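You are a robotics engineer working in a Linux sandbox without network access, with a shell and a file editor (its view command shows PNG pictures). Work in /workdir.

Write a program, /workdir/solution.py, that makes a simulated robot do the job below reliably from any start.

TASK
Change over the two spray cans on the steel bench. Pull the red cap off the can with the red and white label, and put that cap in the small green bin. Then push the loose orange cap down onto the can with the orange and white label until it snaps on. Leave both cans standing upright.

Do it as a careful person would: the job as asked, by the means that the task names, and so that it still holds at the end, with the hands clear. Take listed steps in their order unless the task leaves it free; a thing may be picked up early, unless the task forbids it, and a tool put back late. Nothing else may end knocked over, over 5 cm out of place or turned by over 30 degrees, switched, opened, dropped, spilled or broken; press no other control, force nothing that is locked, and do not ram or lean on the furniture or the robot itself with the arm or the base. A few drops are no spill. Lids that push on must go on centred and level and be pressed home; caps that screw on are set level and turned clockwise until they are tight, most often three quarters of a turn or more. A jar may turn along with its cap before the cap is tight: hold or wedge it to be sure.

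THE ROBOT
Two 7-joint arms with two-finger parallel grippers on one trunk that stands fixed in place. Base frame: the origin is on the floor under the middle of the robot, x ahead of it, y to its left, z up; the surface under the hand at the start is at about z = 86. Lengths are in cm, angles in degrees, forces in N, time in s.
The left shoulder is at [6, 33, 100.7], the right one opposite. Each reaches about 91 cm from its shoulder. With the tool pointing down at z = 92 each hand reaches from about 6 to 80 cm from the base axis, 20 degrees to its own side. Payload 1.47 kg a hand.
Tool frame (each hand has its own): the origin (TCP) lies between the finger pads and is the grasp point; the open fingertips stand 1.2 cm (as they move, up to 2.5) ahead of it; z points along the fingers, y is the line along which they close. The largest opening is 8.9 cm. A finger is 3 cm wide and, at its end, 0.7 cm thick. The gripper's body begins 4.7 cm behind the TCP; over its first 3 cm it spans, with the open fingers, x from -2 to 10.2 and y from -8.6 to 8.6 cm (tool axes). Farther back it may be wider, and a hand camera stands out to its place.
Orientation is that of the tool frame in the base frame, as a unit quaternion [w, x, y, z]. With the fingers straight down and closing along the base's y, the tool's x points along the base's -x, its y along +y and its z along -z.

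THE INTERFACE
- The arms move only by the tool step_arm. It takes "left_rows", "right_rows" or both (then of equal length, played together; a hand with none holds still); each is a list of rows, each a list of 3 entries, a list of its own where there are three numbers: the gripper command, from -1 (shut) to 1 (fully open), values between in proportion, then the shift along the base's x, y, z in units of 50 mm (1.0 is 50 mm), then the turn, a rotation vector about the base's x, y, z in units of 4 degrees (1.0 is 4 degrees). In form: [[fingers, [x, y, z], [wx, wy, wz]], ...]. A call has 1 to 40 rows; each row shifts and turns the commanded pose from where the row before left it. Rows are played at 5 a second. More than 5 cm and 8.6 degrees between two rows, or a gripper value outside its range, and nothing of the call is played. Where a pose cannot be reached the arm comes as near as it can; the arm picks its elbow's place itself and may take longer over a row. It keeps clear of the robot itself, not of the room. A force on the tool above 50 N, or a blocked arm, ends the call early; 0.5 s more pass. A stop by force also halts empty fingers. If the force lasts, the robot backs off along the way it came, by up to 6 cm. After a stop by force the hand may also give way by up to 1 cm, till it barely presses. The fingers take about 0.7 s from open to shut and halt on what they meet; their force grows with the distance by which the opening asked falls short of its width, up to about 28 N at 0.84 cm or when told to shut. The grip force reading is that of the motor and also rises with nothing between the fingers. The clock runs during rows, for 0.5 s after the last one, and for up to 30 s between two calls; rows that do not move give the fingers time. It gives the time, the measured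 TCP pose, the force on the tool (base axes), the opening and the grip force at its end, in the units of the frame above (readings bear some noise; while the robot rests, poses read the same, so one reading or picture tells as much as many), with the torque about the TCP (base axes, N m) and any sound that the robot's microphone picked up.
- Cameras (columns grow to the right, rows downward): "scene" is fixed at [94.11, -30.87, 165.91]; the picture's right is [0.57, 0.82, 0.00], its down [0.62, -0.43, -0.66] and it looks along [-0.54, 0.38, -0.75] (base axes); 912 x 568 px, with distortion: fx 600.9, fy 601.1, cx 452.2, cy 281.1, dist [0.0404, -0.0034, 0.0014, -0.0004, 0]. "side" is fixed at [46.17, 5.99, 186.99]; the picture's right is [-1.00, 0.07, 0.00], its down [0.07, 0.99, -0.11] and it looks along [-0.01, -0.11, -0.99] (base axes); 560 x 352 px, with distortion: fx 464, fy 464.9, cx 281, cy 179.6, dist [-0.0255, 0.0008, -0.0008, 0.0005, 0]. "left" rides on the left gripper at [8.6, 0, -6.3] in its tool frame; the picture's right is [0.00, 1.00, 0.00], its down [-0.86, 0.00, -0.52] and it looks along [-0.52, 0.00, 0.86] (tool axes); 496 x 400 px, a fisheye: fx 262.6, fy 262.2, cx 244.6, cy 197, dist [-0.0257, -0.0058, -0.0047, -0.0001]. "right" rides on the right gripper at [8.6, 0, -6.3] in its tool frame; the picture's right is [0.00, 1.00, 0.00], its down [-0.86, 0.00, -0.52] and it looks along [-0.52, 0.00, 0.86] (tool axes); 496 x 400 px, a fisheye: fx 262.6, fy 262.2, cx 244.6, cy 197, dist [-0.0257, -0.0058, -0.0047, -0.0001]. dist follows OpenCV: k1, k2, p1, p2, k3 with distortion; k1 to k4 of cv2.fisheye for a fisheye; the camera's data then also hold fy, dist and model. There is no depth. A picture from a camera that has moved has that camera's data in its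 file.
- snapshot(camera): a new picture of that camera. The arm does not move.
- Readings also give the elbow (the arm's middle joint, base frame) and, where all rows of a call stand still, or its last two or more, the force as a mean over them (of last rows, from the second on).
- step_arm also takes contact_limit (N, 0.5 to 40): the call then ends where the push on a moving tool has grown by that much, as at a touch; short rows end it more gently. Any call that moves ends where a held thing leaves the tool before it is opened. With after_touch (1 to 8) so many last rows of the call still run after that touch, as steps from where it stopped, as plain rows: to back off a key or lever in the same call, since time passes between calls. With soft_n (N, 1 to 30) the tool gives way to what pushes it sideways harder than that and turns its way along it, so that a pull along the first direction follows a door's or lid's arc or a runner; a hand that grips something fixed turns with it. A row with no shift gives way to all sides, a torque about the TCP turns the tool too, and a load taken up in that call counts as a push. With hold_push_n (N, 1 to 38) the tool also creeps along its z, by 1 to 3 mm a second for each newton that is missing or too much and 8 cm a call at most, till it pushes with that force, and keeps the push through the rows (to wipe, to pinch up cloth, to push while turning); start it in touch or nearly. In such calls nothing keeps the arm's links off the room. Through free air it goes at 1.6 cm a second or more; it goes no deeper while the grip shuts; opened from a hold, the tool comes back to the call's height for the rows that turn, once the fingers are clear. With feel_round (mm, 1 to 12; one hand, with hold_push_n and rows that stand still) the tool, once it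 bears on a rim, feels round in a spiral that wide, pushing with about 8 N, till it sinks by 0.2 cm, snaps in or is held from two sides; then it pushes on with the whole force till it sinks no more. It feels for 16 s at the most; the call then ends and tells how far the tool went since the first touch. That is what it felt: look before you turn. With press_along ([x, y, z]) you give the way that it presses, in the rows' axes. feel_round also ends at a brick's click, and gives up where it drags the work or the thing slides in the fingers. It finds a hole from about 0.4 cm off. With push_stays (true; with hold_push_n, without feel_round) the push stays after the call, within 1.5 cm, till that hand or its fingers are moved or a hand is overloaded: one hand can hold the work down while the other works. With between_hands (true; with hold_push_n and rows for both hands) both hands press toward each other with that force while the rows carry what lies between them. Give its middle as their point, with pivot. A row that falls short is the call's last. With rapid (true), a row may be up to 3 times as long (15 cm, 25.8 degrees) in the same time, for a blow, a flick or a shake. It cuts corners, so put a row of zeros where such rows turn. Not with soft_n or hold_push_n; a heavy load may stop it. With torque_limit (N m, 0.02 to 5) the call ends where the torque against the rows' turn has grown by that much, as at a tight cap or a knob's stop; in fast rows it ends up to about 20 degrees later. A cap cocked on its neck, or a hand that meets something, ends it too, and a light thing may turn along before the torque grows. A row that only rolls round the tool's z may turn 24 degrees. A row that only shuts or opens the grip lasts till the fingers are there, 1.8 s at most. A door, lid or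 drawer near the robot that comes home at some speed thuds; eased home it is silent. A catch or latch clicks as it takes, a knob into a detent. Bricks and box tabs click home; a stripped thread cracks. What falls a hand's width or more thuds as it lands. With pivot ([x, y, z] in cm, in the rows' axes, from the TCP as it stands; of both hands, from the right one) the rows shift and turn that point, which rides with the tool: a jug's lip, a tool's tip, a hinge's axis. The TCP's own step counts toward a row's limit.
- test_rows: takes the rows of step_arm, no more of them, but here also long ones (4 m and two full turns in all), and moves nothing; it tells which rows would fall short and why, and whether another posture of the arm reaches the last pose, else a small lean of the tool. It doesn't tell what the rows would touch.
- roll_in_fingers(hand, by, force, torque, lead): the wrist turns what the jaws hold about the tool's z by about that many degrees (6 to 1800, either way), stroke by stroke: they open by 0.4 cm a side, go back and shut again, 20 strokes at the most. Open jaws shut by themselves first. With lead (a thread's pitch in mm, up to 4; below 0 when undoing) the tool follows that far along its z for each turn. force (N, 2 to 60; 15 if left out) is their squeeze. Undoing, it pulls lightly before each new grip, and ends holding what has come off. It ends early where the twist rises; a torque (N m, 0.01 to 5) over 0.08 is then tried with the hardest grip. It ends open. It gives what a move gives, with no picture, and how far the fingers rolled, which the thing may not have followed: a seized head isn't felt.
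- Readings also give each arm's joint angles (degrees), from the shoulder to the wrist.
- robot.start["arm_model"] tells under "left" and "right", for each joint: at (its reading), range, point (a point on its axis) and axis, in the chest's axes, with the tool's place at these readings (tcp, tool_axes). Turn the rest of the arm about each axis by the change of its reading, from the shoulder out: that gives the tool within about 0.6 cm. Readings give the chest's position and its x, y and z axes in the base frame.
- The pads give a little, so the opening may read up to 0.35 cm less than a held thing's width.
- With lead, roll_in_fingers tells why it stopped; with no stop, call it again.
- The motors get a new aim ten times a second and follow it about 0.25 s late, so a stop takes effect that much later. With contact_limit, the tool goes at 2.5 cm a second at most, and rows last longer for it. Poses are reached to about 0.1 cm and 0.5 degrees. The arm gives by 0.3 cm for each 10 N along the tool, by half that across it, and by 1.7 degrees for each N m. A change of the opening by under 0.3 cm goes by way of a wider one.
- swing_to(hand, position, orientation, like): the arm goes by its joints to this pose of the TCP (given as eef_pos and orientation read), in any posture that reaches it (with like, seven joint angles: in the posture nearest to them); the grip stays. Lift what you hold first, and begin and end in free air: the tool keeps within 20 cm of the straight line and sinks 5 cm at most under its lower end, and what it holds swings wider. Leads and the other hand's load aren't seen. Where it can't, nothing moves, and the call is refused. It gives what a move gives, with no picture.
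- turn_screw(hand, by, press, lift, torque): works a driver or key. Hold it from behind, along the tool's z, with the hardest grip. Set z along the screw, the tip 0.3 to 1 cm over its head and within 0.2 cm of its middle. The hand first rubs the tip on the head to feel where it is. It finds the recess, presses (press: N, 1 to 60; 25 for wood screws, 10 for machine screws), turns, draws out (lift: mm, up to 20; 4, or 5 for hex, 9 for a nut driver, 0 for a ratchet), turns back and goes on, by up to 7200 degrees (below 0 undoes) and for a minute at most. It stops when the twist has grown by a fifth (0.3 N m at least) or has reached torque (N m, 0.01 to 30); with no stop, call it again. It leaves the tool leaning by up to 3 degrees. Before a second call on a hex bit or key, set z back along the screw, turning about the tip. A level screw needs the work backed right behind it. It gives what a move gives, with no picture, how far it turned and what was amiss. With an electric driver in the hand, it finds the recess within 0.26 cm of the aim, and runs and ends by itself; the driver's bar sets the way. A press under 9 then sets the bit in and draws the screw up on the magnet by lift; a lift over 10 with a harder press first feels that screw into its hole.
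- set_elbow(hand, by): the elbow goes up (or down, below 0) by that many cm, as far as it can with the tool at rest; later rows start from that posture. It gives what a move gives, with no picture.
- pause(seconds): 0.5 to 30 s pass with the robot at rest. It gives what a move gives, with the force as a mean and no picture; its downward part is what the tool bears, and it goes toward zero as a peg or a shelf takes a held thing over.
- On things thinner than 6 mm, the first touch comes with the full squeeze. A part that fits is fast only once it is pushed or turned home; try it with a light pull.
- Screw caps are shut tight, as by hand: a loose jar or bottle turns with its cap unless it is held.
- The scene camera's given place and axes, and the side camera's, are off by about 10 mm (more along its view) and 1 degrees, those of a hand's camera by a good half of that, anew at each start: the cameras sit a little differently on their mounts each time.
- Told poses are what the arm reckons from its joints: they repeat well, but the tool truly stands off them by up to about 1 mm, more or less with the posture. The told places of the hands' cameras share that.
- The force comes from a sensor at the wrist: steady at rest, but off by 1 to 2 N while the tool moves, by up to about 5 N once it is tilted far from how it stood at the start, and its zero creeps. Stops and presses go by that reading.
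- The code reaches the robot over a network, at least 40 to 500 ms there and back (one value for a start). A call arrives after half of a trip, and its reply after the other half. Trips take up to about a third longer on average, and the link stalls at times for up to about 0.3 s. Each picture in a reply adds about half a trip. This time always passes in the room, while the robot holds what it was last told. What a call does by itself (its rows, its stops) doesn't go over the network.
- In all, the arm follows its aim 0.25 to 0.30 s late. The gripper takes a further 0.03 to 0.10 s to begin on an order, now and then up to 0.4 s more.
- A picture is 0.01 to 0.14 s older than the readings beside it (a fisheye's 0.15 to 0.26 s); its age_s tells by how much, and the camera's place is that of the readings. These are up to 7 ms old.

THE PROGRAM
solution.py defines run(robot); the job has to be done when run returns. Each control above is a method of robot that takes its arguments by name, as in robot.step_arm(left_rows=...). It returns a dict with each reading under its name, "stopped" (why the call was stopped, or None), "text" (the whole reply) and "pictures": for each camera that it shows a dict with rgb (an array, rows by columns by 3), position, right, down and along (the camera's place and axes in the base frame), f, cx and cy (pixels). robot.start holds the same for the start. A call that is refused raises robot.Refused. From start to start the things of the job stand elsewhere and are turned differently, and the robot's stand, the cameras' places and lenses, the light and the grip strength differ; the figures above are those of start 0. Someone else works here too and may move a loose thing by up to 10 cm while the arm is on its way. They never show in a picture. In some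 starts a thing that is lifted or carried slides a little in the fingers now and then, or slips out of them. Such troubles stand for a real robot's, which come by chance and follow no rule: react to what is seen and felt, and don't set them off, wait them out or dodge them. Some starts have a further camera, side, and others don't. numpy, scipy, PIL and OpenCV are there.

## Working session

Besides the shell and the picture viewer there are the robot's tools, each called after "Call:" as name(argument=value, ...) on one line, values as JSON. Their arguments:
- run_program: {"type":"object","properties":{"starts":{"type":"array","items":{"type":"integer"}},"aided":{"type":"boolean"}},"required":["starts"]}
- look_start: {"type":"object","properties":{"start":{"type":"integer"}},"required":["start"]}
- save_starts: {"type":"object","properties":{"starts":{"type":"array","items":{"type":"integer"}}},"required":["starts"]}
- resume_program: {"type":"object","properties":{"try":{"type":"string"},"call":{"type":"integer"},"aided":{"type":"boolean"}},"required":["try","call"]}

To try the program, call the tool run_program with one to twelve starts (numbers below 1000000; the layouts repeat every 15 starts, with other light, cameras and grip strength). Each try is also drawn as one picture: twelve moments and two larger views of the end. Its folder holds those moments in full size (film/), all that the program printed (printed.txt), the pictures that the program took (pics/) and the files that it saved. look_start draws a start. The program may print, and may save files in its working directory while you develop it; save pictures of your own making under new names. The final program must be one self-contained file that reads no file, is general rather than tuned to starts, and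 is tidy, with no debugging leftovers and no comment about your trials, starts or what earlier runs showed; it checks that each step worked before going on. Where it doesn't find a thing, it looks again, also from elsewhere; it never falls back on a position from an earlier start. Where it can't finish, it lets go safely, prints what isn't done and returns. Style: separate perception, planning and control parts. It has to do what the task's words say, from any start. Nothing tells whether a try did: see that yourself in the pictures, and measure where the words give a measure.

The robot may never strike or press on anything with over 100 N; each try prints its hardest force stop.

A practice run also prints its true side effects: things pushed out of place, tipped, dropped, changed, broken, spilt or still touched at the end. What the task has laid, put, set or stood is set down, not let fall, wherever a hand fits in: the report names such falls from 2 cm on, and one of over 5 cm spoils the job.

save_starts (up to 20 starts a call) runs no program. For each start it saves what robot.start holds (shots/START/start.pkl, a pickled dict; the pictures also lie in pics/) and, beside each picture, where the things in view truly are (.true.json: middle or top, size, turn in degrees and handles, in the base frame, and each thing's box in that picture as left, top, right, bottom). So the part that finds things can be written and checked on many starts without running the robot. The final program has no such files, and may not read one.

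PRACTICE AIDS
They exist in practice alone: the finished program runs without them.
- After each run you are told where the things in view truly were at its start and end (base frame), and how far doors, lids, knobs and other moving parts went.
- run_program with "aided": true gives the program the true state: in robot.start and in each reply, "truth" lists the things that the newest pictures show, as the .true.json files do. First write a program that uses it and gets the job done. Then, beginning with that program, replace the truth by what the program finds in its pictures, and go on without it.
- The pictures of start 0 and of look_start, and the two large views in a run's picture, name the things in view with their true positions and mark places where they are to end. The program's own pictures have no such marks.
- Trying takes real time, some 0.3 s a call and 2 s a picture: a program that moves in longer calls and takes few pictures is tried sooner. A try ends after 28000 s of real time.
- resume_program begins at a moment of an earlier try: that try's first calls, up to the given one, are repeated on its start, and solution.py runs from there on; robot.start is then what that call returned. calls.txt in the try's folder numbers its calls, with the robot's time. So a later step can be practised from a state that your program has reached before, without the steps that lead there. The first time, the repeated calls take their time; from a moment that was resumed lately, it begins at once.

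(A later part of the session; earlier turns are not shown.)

View /workdir/runs/025_start94549/film.png

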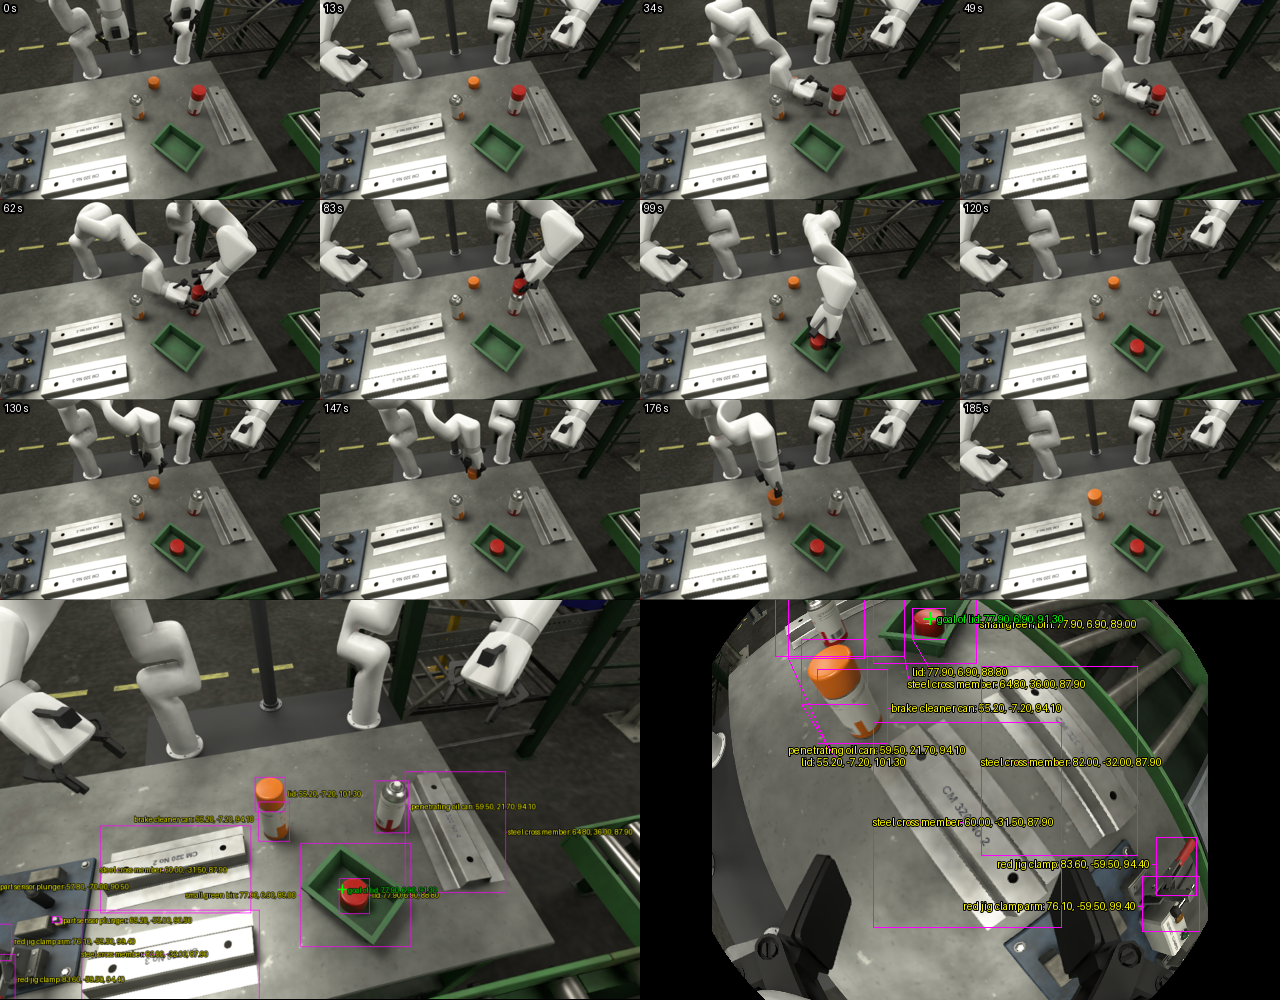

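```bash
cd /workdir && ls runs | tr '\n' ' '; echo; grep -il "setback" runs/01[4-9]_*/printed.txt runs/02[0-3]_*/printed.txt | while read f; do echo "$f: $(grep -i setback $f | cut -c1-110 | head -3 | tr '\n' '|')"; done
```

```text
002_start0 003_start0 004_start0 005_start0 007_start0 007_start1 007_start2 007_start3 008_start0 008_start10 008_start13 008_start4 008_start5 008_start6 009_start11 009_start12 009_start14 009_start16 009_start18 009_start2 009_start20 009_start7 009_start8 009_start9 010_start1001 010_start1002 010_start1003 010_start1004 010_start1005 010_start1006 010_start1007 010_start1008 010_start1009 010_start1010 010_start1011 010_start1012 011_start1005 012_start2013 012_start2114 012_start2215 012_start2316 012_start2417 012_start2518 012_start2619 012_start2720 012_start2821 012_start2922 012_start3023 012_start3124 013_start1 013_start12 013_start3 014_start0 014_start10 014_start13 014_start4 014_start6 014_start8 015_start8 016_start10 017_start2215 017_start3023 017_start4001 017_start4102 017_start4203 017_start4304 017_start4405 017_start4506 017_start4607 017_start4708 017_start4809 017_start4910 018_start5010 018_start5011 018_start5012 018_start5013 018_start5015 018_start5016 018_start5019 018_start5020 018_start5023 018_start5024 019_start17 019_start18 019_start20 019_start22 019_start24 019_start26 019_start27 019_start29 020_start20 021_start24 022_start29 023_start29 024_start60000 024_start61006 024_start62012 024_start63003 024_start64009 024_start65015 024_start66006 024_start67012 024_start68018 024_start69009 024_start70015 024_start71021 025_start81012 025_start82513 025_start84014 025_start85527 025_start87028 025_start88529 025_start90031 025_start91537 025_start93040 025_start94549 025_start96053 025_start97555 
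```

```bash
cd /workdir && for f in runs/012_*/printed.txt runs/017_*/printed.txt runs/018_*/printed.txt runs/019_*/printed.txt runs/02[0-3]_*/printed.txt; do m=$(grep -i "slip\|lost\|left the\|trouble\|fell\|dropp" $f | cut -c1-110 | head -2 | tr '\n' '|'); [ -n "$m" ] && echo "$f: $m"; done; sed -n 1630,1676p solution.py
```

```text
runs/012_start2013/printed.txt: Trying again: the left hand didn't arrive: stopped in row 12 (left hand): the held thing left the tool; the co|Trying again: the left hand didn't arrive: stopped in row 11 (left hand): the held thing left the tool; the co|
runs/012_start2518/printed.txt: Trying again: the left hand didn't arrive: stopped in row 12 (left hand): the held thing left the tool; the co|
runs/017_start3023/printed.txt: the right 19 (right hand): the held thing left the tool; t|
runs/017_start4102/printed.txt: the right 11 (right hand): the held thing left the tool; t|
runs/017_start4304/printed.txt: the right 8 (right hand): the held thing left the tool; th|
runs/017_start4708/printed.txt: the right 22 (right hand): the held thing left the tool; t|
runs/019_start24/printed.txt: the right hand didn't arrive: it fell short.|
runs/019_start29/printed.txt: the right hand didn't arrive: it fell short.|the right hand didn't arrive: it fell short.|
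runs/021_start24/printed.txt: the right 18 (right hand): the held thing left the tool; t|

    def make_room(self):
        """Where no way was found: lift each hand that can go, and give its arm a fresh posture."""
        for hand in sorted(HANDS, key=lambda hand: -self.control.pose(hand)[2]):
            with contextlib.suppress(Trouble):
                planner = self.planner(hand)
                self.travel(planner.plans(*ways_up(planner.stance)))
                self.control.swing_home(hand)

    def pursue(self, step, done, needed, attempts):
        """Work at a step until it is seen to be done, or the attempts are used up."""
        setback = None
        for attempt in range(attempts + 1):
            try:
                self.sort_out_hands()
                if isinstance(setback, NoWay):
                    self.make_room()
                self.survey(() if isinstance(setback, Moved) else HANDS, needed)
                setback = None
                if done():
                    return True
                if attempt < attempts:
                    step()
            except Trouble as trouble:
                print(f"Setback: {trouble}.")
                setback = trouble
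        return False

    def finish(self):
        """Put down what is still held, clear the hands and say how things stand."""
        self.pursue(lambda: self.set_down(self.to_bench), lambda: not self.load, set(), 3)
        if not self.seen >= {"red can", "orange can"}:
            with contextlib.suppress(Trouble):
                self.survey(HANDS, {"red can", "orange can"})
        checks = {"the red cap is not in the bin": self.red_done(),
                  "the orange cap is not snapped on": self.orange_done(),
                  "the red can isn't seen standing": "red can" in self.seen,
                  "the orange can isn't seen standing": "orange can" in self.seen}
        undone = [fault for fault, fine in checks.items() if not fine]
        print(f"Not done: {'; '.join(undone)}." if undone else "Done.")


def run(robot):
    job = Job(robot)
    if job.pursue(job.bin_red_cap, job.red_done, {"red cap", "green bin"}, ATTEMPTS):
        job.pursue(job.cap_orange_can, job.orange_done, {"orange cap", "orange can"}, ATTEMPTS)
    job.finish()
```

Call:
run_program(starts=[2013,2518,3023,4102,4304,4708,2215])

```text
start 2013: the program ran to its end; ended at 167 s after 131 calls; force stops 0; side effects: none; picture: runs/026_start2013/film.png
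truly, at the start (base frame, cm): penetrating oil can middle [45.7, 17.0, 94.1], turned -90.0 degrees; lid middle [45.7, 17.0, 101.3], turned -90.0 degrees; small green bin middle [67.4, 8.6, 89.0], turned 139.0 degrees; brake cleaner can middle [45.7, -5.0, 94.1], turned -90.0 degrees; lid middle [42.0, 5.0, 88.3], turned -90.0 degrees
truly, at the end (base frame, cm): penetrating oil can middle [45.8, 17.0, 94.1], turned -90.0 degrees; lid middle [67.5, 8.7, 88.8], turned -112.0 degrees; small green bin middle [67.4, 8.6, 89.0], turned 139.0 degrees; brake cleaner can middle [45.7, -5.0, 94.1], turned -90.0 degrees; steel cross member middle [65.7, 36.0, 87.9], turned -2.0 degrees; steel cross member middle [65.0, -31.5, 87.9], turned -89.0 degrees; lid middle [45.7, -5.0, 101.3], turned -109.0 degrees; part sensor plunger middle [74.2, -55.0, 90.5], slid to -0.0 (shut 0.0, open 0.6); red jig clamp arm middle [81.1, -59.5, 99.4], turned to 88.0 degrees (shut -3.0, open 91.0); part sensor plunger middle [62.8, -70.0, 90.5], slid to -0.0 (shut 0.0, open 0.6)
truly, parts that move: part sensor plunger slides from 0 (shut) to 6 (open) mm: -0 at the start, -0 to -0 on the way, -0 at the end; red jig clamp arm turns from -3 (shut) to 91 (open) degrees: 88 at the start, 88 to 88 on the way, 88 at the end
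Done.

start 2518: the program ran to its end; ended at 184 s after 133 calls; force stops 0; side effects: none; picture: runs/026_start2518/film.png
truly, at the start (base frame, cm): penetrating oil can middle [72.2, 21.7, 94.1], turned 77.0 degrees; lid middle [72.2, 21.7, 101.3], turned 77.0 degrees; small green bin middle [90.6, -3.7, 89.0], turned -95.0 degrees; brake cleaner can middle [72.5, 3.0, 94.1], turned 41.0 degrees; lid middle [47.0, 5.0, 88.3], turned -90.0 degrees
truly, at the end (base frame, cm): penetrating oil can middle [72.2, 21.7, 94.1], turned 77.0 degrees; lid middle [91.8, -3.7, 88.8], turned 48.0 degrees; small green bin middle [90.6, -3.7, 89.0], turned -95.0 degrees; brake cleaner can middle [72.5, 3.3, 94.1], turned 40.0 degrees; steel cross member middle [70.0, -31.5, 87.9], turned -89.0 degrees; lid middle [72.5, 3.3, 101.3], turned -49.0 degrees; part sensor plunger middle [79.2, -55.0, 90.5], slid to -0.0 (shut 0.0, open 0.6)
truly, parts that move: part sensor plunger slides from 0 (shut) to 6 (open) mm: -0 at the start, -0 to -0 on the way, -0 at the end
Done.

start 3023: the program ran to its end; ended at 195 s after 163 calls; force stops 0; side effects: none; picture: runs/026_start3023/film.png
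truly, at the start (base frame, cm): penetrating oil can middle [51.7, 2.0, 94.1], turned -122.0 degrees; lid middle [51.7, 2.0, 101.3], turned -122.0 degrees; small green bin middle [68.1, 0.0, 89.0], turned -3.0 degrees; brake cleaner can middle [51.7, -15.7, 94.1], turned 101.0 degrees; lid middle [37.0, -5.0, 88.3], turned -90.0 degrees
truly, at the end (base frame, cm): penetrating oil can middle [51.7, 2.0, 94.1], turned -122.0 degrees; lid middle [68.1, 0.2, 88.8], turned -130.0 degrees; small green bin middle [68.1, 0.0, 89.0], turned -3.0 degrees; brake cleaner can middle [51.5, -15.6, 94.1], turned 101.0 degrees; lid middle [51.5, -15.6, 101.3], turned -128.0 degrees; steel cross member middle [60.0, -41.5, 87.9], turned -89.0 degrees; steel cross member middle [67.0, 26.0, 87.9], turned -2.0 degrees; steel cross member middle [82.0, -42.0, 87.9], turned -92.0 degrees; part sensor plunger middle [69.2, -65.0, 90.5], slid to -0.0 (shut 0.0, open 0.6); red jig clamp arm middle [76.0, -69.5, 99.4], turned to 88.0 degrees (shut -3.0, open 91.0)
truly, parts that move: part sensor plunger slides from 0 (shut) to 6 (open) mm: -0 at the start, -0 to -0 on the way, -0 at the end; red jig clamp arm turns from -3 (shut) to 91 (open) degrees: 88 at the start, 88 to 88 on the way, 88 at the end
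Setback: the right hand didn't arrive: stopped in row 9 (right hand): the held thing left the tool; the commanded pose is now the measured one.
Done.

start 4102: the program ran to its end; ended at 192 s after 131 calls; force stops 0; side effects: none; picture: runs/026_start4102/film.png
truly, at the start (base frame, cm): penetrating oil can middle [50.0, 12.0, 94.1], turned -90.0 degrees; lid middle [50.0, 12.0, 101.3], turned -90.0 degrees; small green bin middle [70.8, -3.7, 89.0], turned 172.0 degrees; brake cleaner can middle [50.0, -10.0, 94.1], turned -90.0 degrees; lid middle [42.0, 0.0, 88.3], turned -90.0 degrees
truly, at the end (base frame, cm): penetrating oil can middle [50.1, 12.0, 94.1], turned -89.0 degrees; lid middle [70.8, -3.7, 88.8], turned -91.0 degrees; small green bin middle [70.8, -3.7, 89.0], turned 172.0 degrees; brake cleaner can middle [49.8, -10.1, 94.1], turned -90.0 degrees; steel cross member middle [65.0, -36.5, 87.9], turned -89.0 degrees; lid middle [49.8, -10.1, 101.3], turned -108.0 degrees; steel cross member middle [70.0, 31.0, 87.9], turned -2.0 degrees; part sensor plunger middle [74.2, -60.0, 90.5], slid to -0.0 (shut 0.0, open 0.6); red jig clamp arm middle [81.1, -64.5, 99.4], turned to 88.0 degrees (shut -3.0, open 91.0); steel cross member middle [87.0, -37.0, 87.9], turned -92.0 degrees
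truly, parts that move: part sensor plunger slides from 0 (shut) to 6 (open) mm: -0 at the start, -0 to -0 on the way, -0 at the end; red jig clamp arm turns from -3 (shut) to 91 (open) degrees: 88 at the start, 88 to 88 on the way, 88 at the end
Done.

start 4304: the program ran to its end; ended at 150 s after 131 calls; force stops 0; side effects: none; picture: runs/026_start4304/film.png
truly, at the start (base frame, cm): penetrating oil can middle [58.9, 6.5, 94.1], turned 50.0 degrees; lid middle [58.9, 6.5, 101.3], turned 50.0 degrees; small green bin middle [75.5, 7.9, 89.0], turned 102.0 degrees; brake cleaner can middle [58.9, -14.5, 94.1], turned 118.0 degrees; lid middle [42.0, 0.0, 88.3], turned -90.0 degrees; steel cross member middle [60.1, 31.0, 87.9], turned -2.0 degrees
truly, at the end (base frame, cm): penetrating oil can middle [59.0, 6.5, 94.1], turned 49.0 degrees; lid middle [75.6, 7.9, 88.8], turned 140.0 degrees; small green bin middle [75.5, 7.9, 89.0], turned 102.0 degrees; brake cleaner can middle [58.8, -14.5, 94.1], turned 118.0 degrees; lid middle [58.8, -14.5, 101.3], turned -119.0 degrees; steel cross member middle [60.1, 31.0, 87.9], turned -2.0 degrees; steel cross member middle [65.0, -36.5, 87.9], turned -89.0 degrees; part sensor plunger middle [74.2, -60.0, 90.5], slid to -0.0 (shut 0.0, open 0.6); red jig clamp arm middle [81.1, -64.5, 99.4], turned to 88.0 degrees (shut -3.0, open 91.0); steel cross member middle [87.0, -37.0, 87.9], turned -92.0 degrees
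truly, parts that move: part sensor plunger slides from 0 (shut) to 6 (open) mm: -0 at the start, -0 to -0 on the way, -0 at the end; red jig clamp arm turns from -3 (shut) to 91 (open) degrees: 88 at the start, 88 to 88 on the way, 88 at the end
Done.

start 4708: the program ran to its end; ended at 159 s after 133 calls; force stops 0; side effects: none; picture: runs/026_start4708/film.png
truly, at the start (base frame, cm): penetrating oil can middle [72.2, 21.7, 94.1], turned 77.0 degrees; lid middle [72.2, 21.7, 101.3], turned 77.0 degrees; small green bin middle [90.6, -3.7, 89.0], turned -95.0 degrees; brake cleaner can middle [72.5, 3.0, 94.1], turned 41.0 degrees; lid middle [47.0, 5.0, 88.3], turned -90.0 degrees
truly, at the end (base frame, cm): penetrating oil can middle [72.4, 21.6, 94.1], turned 78.0 degrees; lid middle [91.7, -4.7, 88.8], turned 17.0 degrees; small green bin middle [90.6, -3.7, 89.0], turned -95.0 degrees; brake cleaner can middle [72.5, 3.1, 94.1], turned 41.0 degrees; steel cross member middle [70.0, -31.5, 87.9], turned -89.0 degrees; lid middle [72.5, 3.1, 101.3], turned -34.0 degrees; part sensor plunger middle [79.2, -55.0, 90.5], slid to -0.0 (shut 0.0, open 0.6)
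truly, parts that move: part sensor plunger slides from 0 (shut) to 6 (open) mm: -0 at the start, -0 to -0 on the way, -0 at the end; red jig clamp arm turns from -3 (shut) to 91 (open) degrees: 88 at the start, 88 to 88 on the way, 88 at the end
Done.

start 2215: the program ran to its end; ended at 152 s after 131 calls; force stops 0; side effects: none; picture: runs/026_start2215/film.png
truly, at the start (base frame, cm): penetrating oil can middle [68.9, 10.9, 94.1], turned -145.0 degrees; lid middle [68.9, 10.9, 101.3], turned -145.0 degrees; small green bin middle [91.3, 4.7, 89.0], turned 173.0 degrees; brake cleaner can middle [68.6, -10.2, 94.1], turned -13.0 degrees; lid middle [42.0, 0.0, 88.3], turned -90.0 degrees
truly, at the end (base frame, cm): penetrating oil can middle [69.0, 10.9, 94.1], turned -146.0 degrees; lid middle [88.7, 5.0, 88.8], turned -109.0 degrees; small green bin middle [91.3, 4.7, 89.0], turned 173.0 degrees; brake cleaner can middle [68.6, -10.2, 94.1], turned -13.0 degrees; steel cross member middle [65.0, -36.5, 87.9], turned -89.0 degrees; lid middle [68.6, -10.2, 101.3], turned -146.0 degrees; part sensor plunger middle [74.2, -60.0, 90.5], slid to -0.0 (shut 0.0, open 0.6); red jig clamp arm middle [81.1, -64.5, 99.4], turned to 88.0 degrees (shut -3.0, open 91.0); steel cross member middle [86.1, 31.0, 87.9], turned -2.0 degrees; steel cross member middle [87.0, -37.0, 87.9], turned -92.0 degrees
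truly, parts that move: part sensor plunger slides from 0 (shut) to 6 (open) mm: -0 at the start, -0 to -0 on the way, -0 at the end; red jig clamp arm turns from -3 (shut) to 91 (open) degrees: 88 at the start, 88 to 88 on the way, 88 at the end
Done.
```

View /workdir/runs/026_start3023/film.png

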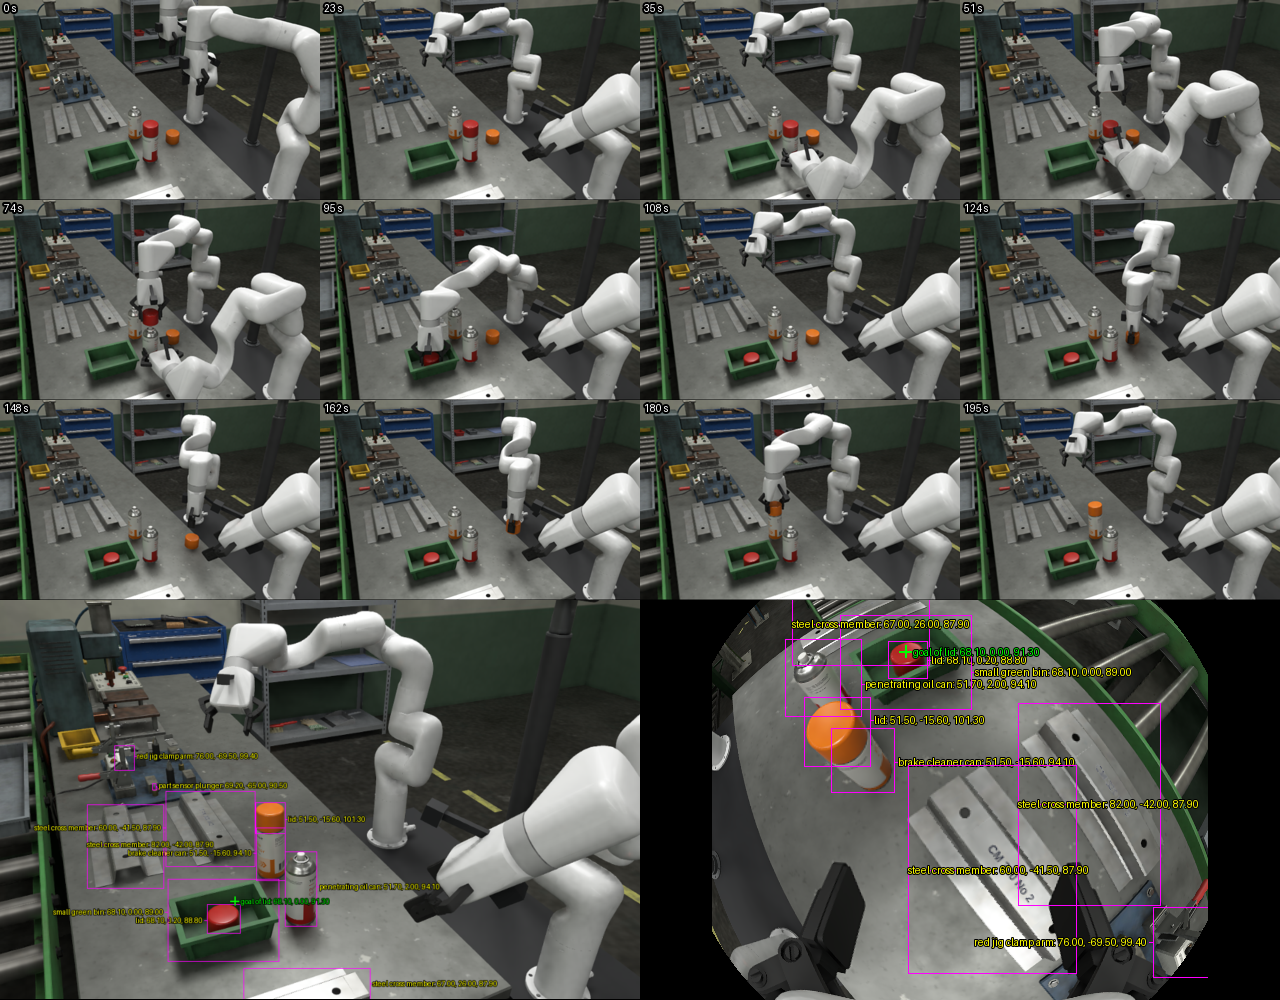

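Call:
run_program(starts=[131071,208333,314159,377777,424242,500009,577215,618033,707106,828427,901234,987658])

```text
start 131071: the program ran to its end; ended at 172 s after 141 calls; force stops 0; side effects: none; picture: runs/027_start131071/film.png
truly, at the start (base frame, cm): penetrating oil can middle [52.4, 13.8, 94.1], turned 105.0 degrees; lid middle [52.4, 13.8, 101.3], turned 105.0 degrees; small green bin middle [69.7, 9.0, 89.0], turned 105.0 degrees; brake cleaner can middle [50.5, -10.3, 94.1], turned 130.0 degrees; lid middle [37.0, 0.0, 88.3], turned -90.0 degrees
truly, at the end (base frame, cm): penetrating oil can middle [52.5, 13.8, 94.1], turned 105.0 degrees; lid middle [69.6, 9.0, 88.8], turned 27.0 degrees; small green bin middle [69.7, 9.0, 89.0], turned 105.0 degrees; brake cleaner can middle [50.4, -10.3, 94.1], turned 130.0 degrees; steel cross member middle [60.0, -36.5, 87.9], turned -89.0 degrees; lid middle [50.4, -10.3, 101.3], turned -105.0 degrees; steel cross member middle [61.0, 31.0, 87.9], turned -2.0 degrees; part sensor plunger middle [69.2, -60.0, 90.5], slid to -0.0 (shut 0.0, open 0.6); red jig clamp arm middle [76.1, -64.5, 99.4], turned to 88.0 degrees (shut -3.0, open 91.0); steel cross member middle [82.0, -37.0, 87.9], turned -92.0 degrees
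truly, parts that move: part sensor plunger slides from 0 (shut) to 6 (open) mm: -0 at the start, -0 to -0 on the way, -0 at the end; red jig clamp arm turns from -3 (shut) to 91 (open) degrees: 88 at the start, 88 to 88 on the way, 88 at the end
Done.

start 208333: the program ran to its end; ended at 213 s after 131 calls; force stops 0; side effects: none; picture: runs/027_start208333/film.png
truly, at the start (base frame, cm): penetrating oil can middle [72.2, 21.7, 94.1], turned 77.0 degrees; lid middle [72.2, 21.7, 101.3], turned 77.0 degrees; small green bin middle [90.6, -3.7, 89.0], turned -95.0 degrees; brake cleaner can middle [72.5, 3.0, 94.1], turned 41.0 degrees; lid middle [47.0, 5.0, 88.3], turned -90.0 degrees
truly, at the end (base frame, cm): penetrating oil can middle [72.3, 21.7, 94.1], turned 78.0 degrees; lid middle [91.6, -5.3, 88.8], turned 23.0 degrees; small green bin middle [90.6, -3.7, 89.0], turned -95.0 degrees; brake cleaner can middle [72.5, 3.0, 94.1], turned 41.0 degrees; steel cross member middle [70.0, -31.5, 87.9], turned -88.0 degrees; part sensor plunger middle [79.2, -55.0, 90.5], slid to -0.0 (shut 0.0, open 0.6)
truly, parts that move: part sensor plunger slides from 0 (shut) to 6 (open) mm: -0 at the start, -0 to -0 on the way, -0 at the end; red jig clamp arm turns from -3 (shut) to 91 (open) degrees: 88 at the start, 88 to 88 on the way, 88 at the end
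Done.

start 314159: the program ran to its end; ended at 162 s after 131 calls; force stops 0; side effects: none; picture: runs/027_start314159/film.png
truly, at the start (base frame, cm): penetrating oil can middle [58.9, 6.5, 94.1], turned 50.0 degrees; lid middle [58.9, 6.5, 101.3], turned 50.0 degrees; small green bin middle [75.5, 7.9, 89.0], turned 102.0 degrees; brake cleaner can middle [58.9, -14.5, 94.1], turned 118.0 degrees; lid middle [42.0, 0.0, 88.3], turned -90.0 degrees; steel cross member middle [60.1, 31.0, 87.9], turned -2.0 degrees
truly, at the end (base frame, cm): penetrating oil can middle [58.9, 6.5, 94.1], turned 50.0 degrees; lid middle [75.7, 7.8, 88.8], turned 144.0 degrees; small green bin middle [75.5, 7.9, 89.0], turned 102.0 degrees; brake cleaner can middle [58.8, -14.6, 94.1], turned 118.0 degrees; lid middle [58.8, -14.6, 101.3], turned -114.0 degrees; steel cross member middle [65.0, -36.5, 87.9], turned -89.0 degrees; steel cross member middle [60.1, 31.0, 87.9], turned -2.0 degrees; part sensor plunger middle [74.2, -60.0, 90.5], slid to -0.0 (shut 0.0, open 0.6); red jig clamp arm middle [81.1, -64.5, 99.4], turned to 88.0 degrees (shut -3.0, open 91.0); steel cross member middle [87.0, -37.0, 87.9], turned -92.0 degrees
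truly, parts that move: part sensor plunger slides from 0 (shut) to 6 (open) mm: -0 at the start, -0 to -0 on the way, -0 at the end; red jig clamp arm turns from -3 (shut) to 91 (open) degrees: 88 at the start, 88 to 88 on the way, 88 at the end
Done.

start 377777: the program ran to its end; ended at 250 s after 156 calls; force stops 0; side effects: none; picture: runs/027_start377777/film.png
truly, at the start (base frame, cm): penetrating oil can middle [47.4, 12.0, 94.1], turned -90.0 degrees; lid middle [47.4, 12.0, 101.3], turned -90.0 degrees; small green bin middle [72.3, 9.8, 89.0], turned 156.0 degrees; brake cleaner can middle [47.4, -10.0, 94.1], turned -90.0 degrees; lid middle [42.0, 0.0, 88.3], turned -90.0 degrees
truly, at the end (base frame, cm): penetrating oil can middle [47.3, 12.0, 94.1], turned -90.0 degrees; lid middle [72.3, 9.9, 88.8], turned -125.0 degrees; small green bin middle [72.3, 9.8, 89.0], turned 156.0 degrees; brake cleaner can middle [47.4, -9.9, 94.1], turned -90.0 degrees; lid middle [47.4, -9.9, 101.3], turned -105.0 degrees; steel cross member middle [67.4, 31.0, 87.9], turned -2.0 degrees; steel cross member middle [65.0, -36.5, 87.9], turned -89.0 degrees; part sensor plunger middle [74.2, -60.0, 90.5], slid to -0.0 (shut 0.0, open 0.6)
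truly, parts that move: part sensor plunger slides from 0 (shut) to 6 (open) mm: -0 at the start, -0 to -0 on the way, -0 at the end; red jig clamp arm turns from -3 (shut) to 91 (open) degrees: 88 at the start, 88 to 88 on the way, 88 at the end
Setback: the right hand didn't arrive: stopped in row 8 (right hand): the held thing left the tool; the commanded pose is now the measured one.
Done.

start 424242: the program ran to its end; ended at 164 s after 131 calls; force stops 0; side effects: none; picture: runs/027_start424242/film.png
truly, at the start (base frame, cm): penetrating oil can middle [56.0, 10.1, 94.1], turned -80.0 degrees; lid middle [56.0, 10.1, 101.3], turned -80.0 degrees; small green bin middle [68.2, -12.2, 89.0], turned 129.0 degrees; brake cleaner can middle [45.8, -9.9, 94.1], turned 64.0 degrees; lid middle [32.0, -10.0, 88.3], turned -90.0 degrees
truly, at the end (base frame, cm): penetrating oil can middle [56.0, 10.1, 94.1], turned -80.0 degrees; lid middle [68.3, -12.1, 88.8], turned -108.0 degrees; small green bin middle [68.2, -12.2, 89.0], turned 129.0 degrees; brake cleaner can middle [45.7, -9.9, 94.1], turned 64.0 degrees; steel cross member middle [55.0, -46.5, 87.9], turned -89.0 degrees; lid middle [45.7, -9.9, 101.3], turned -85.0 degrees; steel cross member middle [77.0, -47.0, 87.9], turned -92.0 degrees; steel cross member middle [77.3, 21.0, 87.9], turned -2.0 degrees; part sensor plunger middle [64.2, -70.0, 90.5], slid to -0.0 (shut 0.0, open 0.6); red jig clamp arm middle [71.0, -74.5, 99.4], turned to 88.0 degrees (shut -3.0, open 91.0)
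truly, parts that move: part sensor plunger slides from 0 (shut) to 6 (open) mm: -0 at the start, -0 to -0 on the way, -0 at the end; red jig clamp arm turns from -3 (shut) to 91 (open) degrees: 88 at the start, 88 to 88 on the way, 88 at the end
Done.

start 500009: the program ran to its end; ended at 178 s after 131 calls; force stops 0; side effects: none; picture: runs/027_start500009/film.png
truly, at the start (base frame, cm): penetrating oil can middle [58.9, 6.5, 94.1], turned 50.0 degrees; lid middle [58.9, 6.5, 101.3], turned 50.0 degrees; small green bin middle [75.5, 7.9, 89.0], turned 102.0 degrees; brake cleaner can middle [58.9, -14.5, 94.1], turned 118.0 degrees; lid middle [42.0, 0.0, 88.3], turned -90.0 degrees
truly, at the end (base frame, cm): penetrating oil can middle [58.9, 6.5, 94.1], turned 50.0 degrees; lid middle [75.6, 7.9, 88.8], turned 135.0 degrees; small green bin middle [75.5, 7.9, 89.0], turned 102.0 degrees; brake cleaner can middle [58.7, -14.4, 94.1], turned 118.0 degrees; lid middle [58.7, -14.4, 101.3], turned -115.0 degrees; steel cross member middle [60.1, 31.0, 87.9], turned -2.0 degrees; steel cross member middle [65.0, -36.5, 87.9], turned -88.0 degrees; part sensor plunger middle [74.2, -60.0, 90.5], slid to -0.0 (shut 0.0, open 0.6); red jig clamp arm middle [81.1, -64.5, 99.4], turned to 88.0 degrees (shut -3.0, open 91.0); steel cross member middle [87.0, -37.0, 87.9], turned -92.0 degrees
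truly, parts that move: part sensor plunger slides from 0 (shut) to 6 (open) mm: -0 at the start, -0 to -0 on the way, -0 at the end; red jig clamp arm turns from -3 (shut) to 91 (open) degrees: 88 at the start, 88 to 88 on the way, 88 at the end
Done.

start 577215: the program ran to its end; ended at 213 s after 131 calls; force stops 0; side effects: none; picture: runs/027_start577215/film.png
truly, at the start (base frame, cm): penetrating oil can middle [49.0, 12.0, 94.1], turned -90.0 degrees; lid middle [49.0, 12.0, 101.3], turned -90.0 degrees; small green bin middle [70.0, 8.2, 89.0], turned 13.0 degrees; brake cleaner can middle [59.0, -14.8, 94.1], turned -110.0 degrees; lid middle [42.0, 0.0, 88.3], turned -90.0 degrees
truly, at the end (base frame, cm): penetrating oil can middle [48.9, 12.0, 94.1], turned -90.0 degrees; lid middle [70.0, 8.1, 88.8], turned -71.0 degrees; small green bin middle [70.0, 8.2, 89.0], turned 13.0 degrees; brake cleaner can middle [58.9, -15.0, 94.1], turned -110.0 degrees; lid middle [58.9, -15.0, 101.3], turned -111.0 degrees; steel cross member middle [65.0, -36.5, 87.9], turned -88.0 degrees; steel cross member middle [69.0, 31.0, 87.9], turned -2.0 degrees; part sensor plunger middle [74.2, -60.0, 90.5], slid to -0.0 (shut 0.0, open 0.6); red jig clamp arm middle [81.1, -64.5, 99.4], turned to 88.0 degrees (shut -3.0, open 91.0); steel cross member middle [87.0, -37.0, 87.9], turned -92.0 degrees
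truly, parts that move: part sensor plunger slides from 0 (shut) to 6 (open) mm: -0 at the start, -0 to -0 on the way, -0 at the end; red jig clamp arm turns from -3 (shut) to 91 (open) degrees: 88 at the start, 88 to 88 on the way, 88 at the end
Done.

start 618033: the program ran to its end; ended at 151 s after 131 calls; force stops 0; side effects: none; picture: runs/027_start618033/film.png
truly, at the start (base frame, cm): penetrating oil can middle [45.7, 17.0, 94.1], turned -90.0 degrees; lid middle [45.7, 17.0, 101.3], turned -90.0 degrees; small green bin middle [67.4, 8.6, 89.0], turned 139.0 degrees; brake cleaner can middle [45.7, -5.0, 94.1], turned -90.0 degrees; lid middle [42.0, 5.0, 88.3], turned -90.0 degrees
truly, at the end (base frame, cm): penetrating oil can middle [45.7, 17.0, 94.1], turned -90.0 degrees; lid middle [67.4, 8.7, 88.8], turned -115.0 degrees; small green bin middle [67.4, 8.6, 89.0], turned 139.0 degrees; brake cleaner can middle [45.7, -5.0, 94.1], turned -90.0 degrees; steel cross member middle [65.7, 36.0, 87.9], turned -2.0 degrees; steel cross member middle [65.0, -31.5, 87.9], turned -89.0 degrees; lid middle [45.7, -5.0, 101.3], turned -91.0 degrees; part sensor plunger middle [74.2, -55.0, 90.5], slid to -0.0 (shut 0.0, open 0.6); red jig clamp arm middle [81.1, -59.5, 99.4], turned to 88.0 degrees (shut -3.0, open 91.0); part sensor plunger middle [62.8, -70.0, 90.5], slid to -0.0 (shut 0.0, open 0.6)
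truly, parts that move: part sensor plunger slides from 0 (shut) to 6 (open) mm: -0 at the start, -0 to -0 on the way, -0 at the end; red jig clamp arm turns from -3 (shut) to 91 (open) degrees: 88 at the start, 88 to 88 on the way, 88 at the end
Done.

start 707106: the program ran to its end; ended at 141 s after 131 calls; force stops 0; side effects: none; picture: runs/027_start707106/film.png
truly, at the start (base frame, cm): penetrating oil can middle [59.7, 8.4, 94.1], turned 72.0 degrees; lid middle [59.7, 8.4, 101.3], turned 72.0 degrees; small green bin middle [88.9, 2.5, 89.0], turned -26.0 degrees; brake cleaner can middle [57.5, -4.7, 94.1], turned 39.0 degrees; lid middle [42.0, 5.0, 88.3], turned -90.0 degrees
truly, at the end (base frame, cm): penetrating oil can middle [59.8, 8.4, 94.1], turned 73.0 degrees; lid middle [87.3, 2.1, 88.8], turned 10.0 degrees; small green bin middle [88.9, 2.5, 89.0], turned -26.0 degrees; brake cleaner can middle [57.6, -4.7, 94.1], turned 39.0 degrees; steel cross member middle [65.0, -31.5, 87.9], turned -89.0 degrees; lid middle [57.6, -4.7, 101.3], turned -104.0 degrees; part sensor plunger middle [74.2, -55.0, 90.5], slid to -0.0 (shut 0.0, open 0.6); red jig clamp arm middle [81.1, -59.5, 99.4], turned to 88.0 degrees (shut -3.0, open 91.0); steel cross member middle [82.5, 36.0, 87.9], turned -2.0 degrees; part sensor plunger middle [62.8, -70.0, 90.5], slid to -0.0 (shut 0.0, open 0.6); steel cross member middle [87.0, -32.0, 87.9], turned -92.0 degrees
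truly, parts that move: part sensor plunger slides from 0 (shut) to 6 (open) mm: -0 at the start, -0 to -0 on the way, -0 at the end; red jig clamp arm turns from -3 (shut) to 91 (open) degrees: 88 at the start, 88 to 88 on the way, 88 at the end
Done.

start 828427: the program ran to its end; ended at 204 s after 156 calls; force stops 0; side effects: none; picture: runs/027_start828427/film.png
truly, at the start (base frame, cm): penetrating oil can middle [50.0, 12.0, 94.1], turned -90.0 degrees; lid middle [50.0, 12.0, 101.3], turned -90.0 degrees; small green bin middle [70.8, -3.7, 89.0], turned 172.0 degrees; brake cleaner can middle [50.0, -10.0, 94.1], turned -90.0 degrees; lid middle [42.0, 0.0, 88.3], turned -90.0 degrees
truly, at the end (base frame, cm): penetrating oil can middle [50.0, 12.0, 94.1], turned -90.0 degrees; lid middle [70.8, -3.6, 88.8], turned -98.0 degrees; small green bin middle [70.8, -3.7, 89.0], turned 172.0 degrees; brake cleaner can middle [49.9, -10.0, 94.1], turned -90.0 degrees; lid middle [49.9, -10.0, 101.3], turned -94.0 degrees; steel cross member middle [65.0, -36.5, 87.9], turned -88.0 degrees; steel cross member middle [70.0, 31.0, 87.9], turned -2.0 degrees; part sensor plunger middle [74.2, -60.0, 90.5], slid to -0.0 (shut 0.0, open 0.6)
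truly, parts that move: part sensor plunger slides from 0 (shut) to 6 (open) mm: -0 at the start, -0 to -0 on the way, -0 at the end; red jig clamp arm turns from -3 (shut) to 91 (open) degrees: 88 at the start, 88 to 88 on the way, 88 at the end
Setback: the right hand didn't arrive: stopped in row 8 (right hand): the held thing left the tool; the commanded pose is now the measured one.
Done.

start 901234: the program ran to its end; ended at 169 s after 137 calls; force stops 0; side effects: none; picture: runs/027_start901234/film.png
truly, at the start (base frame, cm): penetrating oil can middle [59.4, 21.8, 94.1], turned -109.0 degrees; lid middle [59.4, 21.8, 101.3], turned -109.0 degrees; small green bin middle [77.9, 6.9, 89.0], turned 38.0 degrees; brake cleaner can middle [55.3, -7.1, 94.1], turned 163.0 degrees; lid middle [37.0, 5.0, 88.3], turned -90.0 degrees; steel cross member middle [60.0, -31.5, 87.9], turned -89.0 degrees
truly, at the end (base frame, cm): penetrating oil can middle [59.4, 21.8, 94.1], turned -109.0 degrees; lid middle [78.0, 6.7, 88.8], turned -74.0 degrees; small green bin middle [77.9, 6.9, 89.0], turned 38.0 degrees; brake cleaner can middle [55.3, -7.2, 94.1], turned 163.0 degrees; steel cross member middle [60.0, -31.5, 87.9], turned -89.0 degrees; steel cross member middle [64.8, 36.0, 87.9], turned -2.0 degrees; lid middle [55.3, -7.2, 101.3], turned -111.0 degrees; part sensor plunger middle [69.2, -55.0, 90.5], slid to -0.0 (shut 0.0, open 0.6); red jig clamp arm middle [76.1, -59.5, 99.4], turned to 88.0 degrees (shut -3.0, open 91.0); steel cross member middle [82.0, -32.0, 87.9], turned -92.0 degrees; part sensor plunger middle [57.8, -70.0, 90.5], slid to -0.0 (shut 0.0, open 0.6); red jig clamp middle [83.5, -59.5,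 94.4], turned to 88.0 degrees (shut 0.0, open 88.0)
truly, parts that move: part sensor plunger slides from 0 (shut) to 6 (open) mm: -0 at the start, -0 to -0 on the way, -0 at the end; red jig clamp arm turns from -3 (shut) to 91 (open) degrees: 88 at the start, 88 to 88 on the way, 88 at the end; red jig clamp turns from 0 (shut) to 88 (open) degrees: 88 at the start, 88 to 88 on the way, 88 at the end
Done.

start 987658: the program ran to its end; ended at 178 s after 133 calls; force stops 0; side effects: none; picture: runs/027_start987658/film.png
truly, at the start (base frame, cm): penetrating oil can middle [72.2, 21.7, 94.1], turned 77.0 degrees; lid middle [72.2, 21.7, 101.3], turned 77.0 degrees; small green bin middle [90.6, -3.7, 89.0], turned -95.0 degrees; brake cleaner can middle [72.5, 3.0, 94.1], turned 41.0 degrees; lid middle [47.0, 5.0, 88.3], turned -90.0 degrees
truly, at the end (base frame, cm): penetrating oil can middle [72.2, 21.7, 94.1], turned 77.0 degrees; lid middle [91.5, -3.9, 88.8], turned 31.0 degrees; small green bin middle [90.6, -3.7, 89.0], turned -95.0 degrees; brake cleaner can middle [72.5, 3.2, 94.1], turned 41.0 degrees; steel cross member middle [70.0, -31.5, 87.9], turned -89.0 degrees; lid middle [72.5, 3.2, 101.3], turned -39.0 degrees; part sensor plunger middle [79.2, -55.0, 90.5], slid to -0.0 (shut 0.0, open 0.6)
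truly, parts that move: part sensor plunger slides from 0 (shut) to 6 (open) mm: -0 at the start, -0 to -0 on the way, -0 at the end
Done.
```

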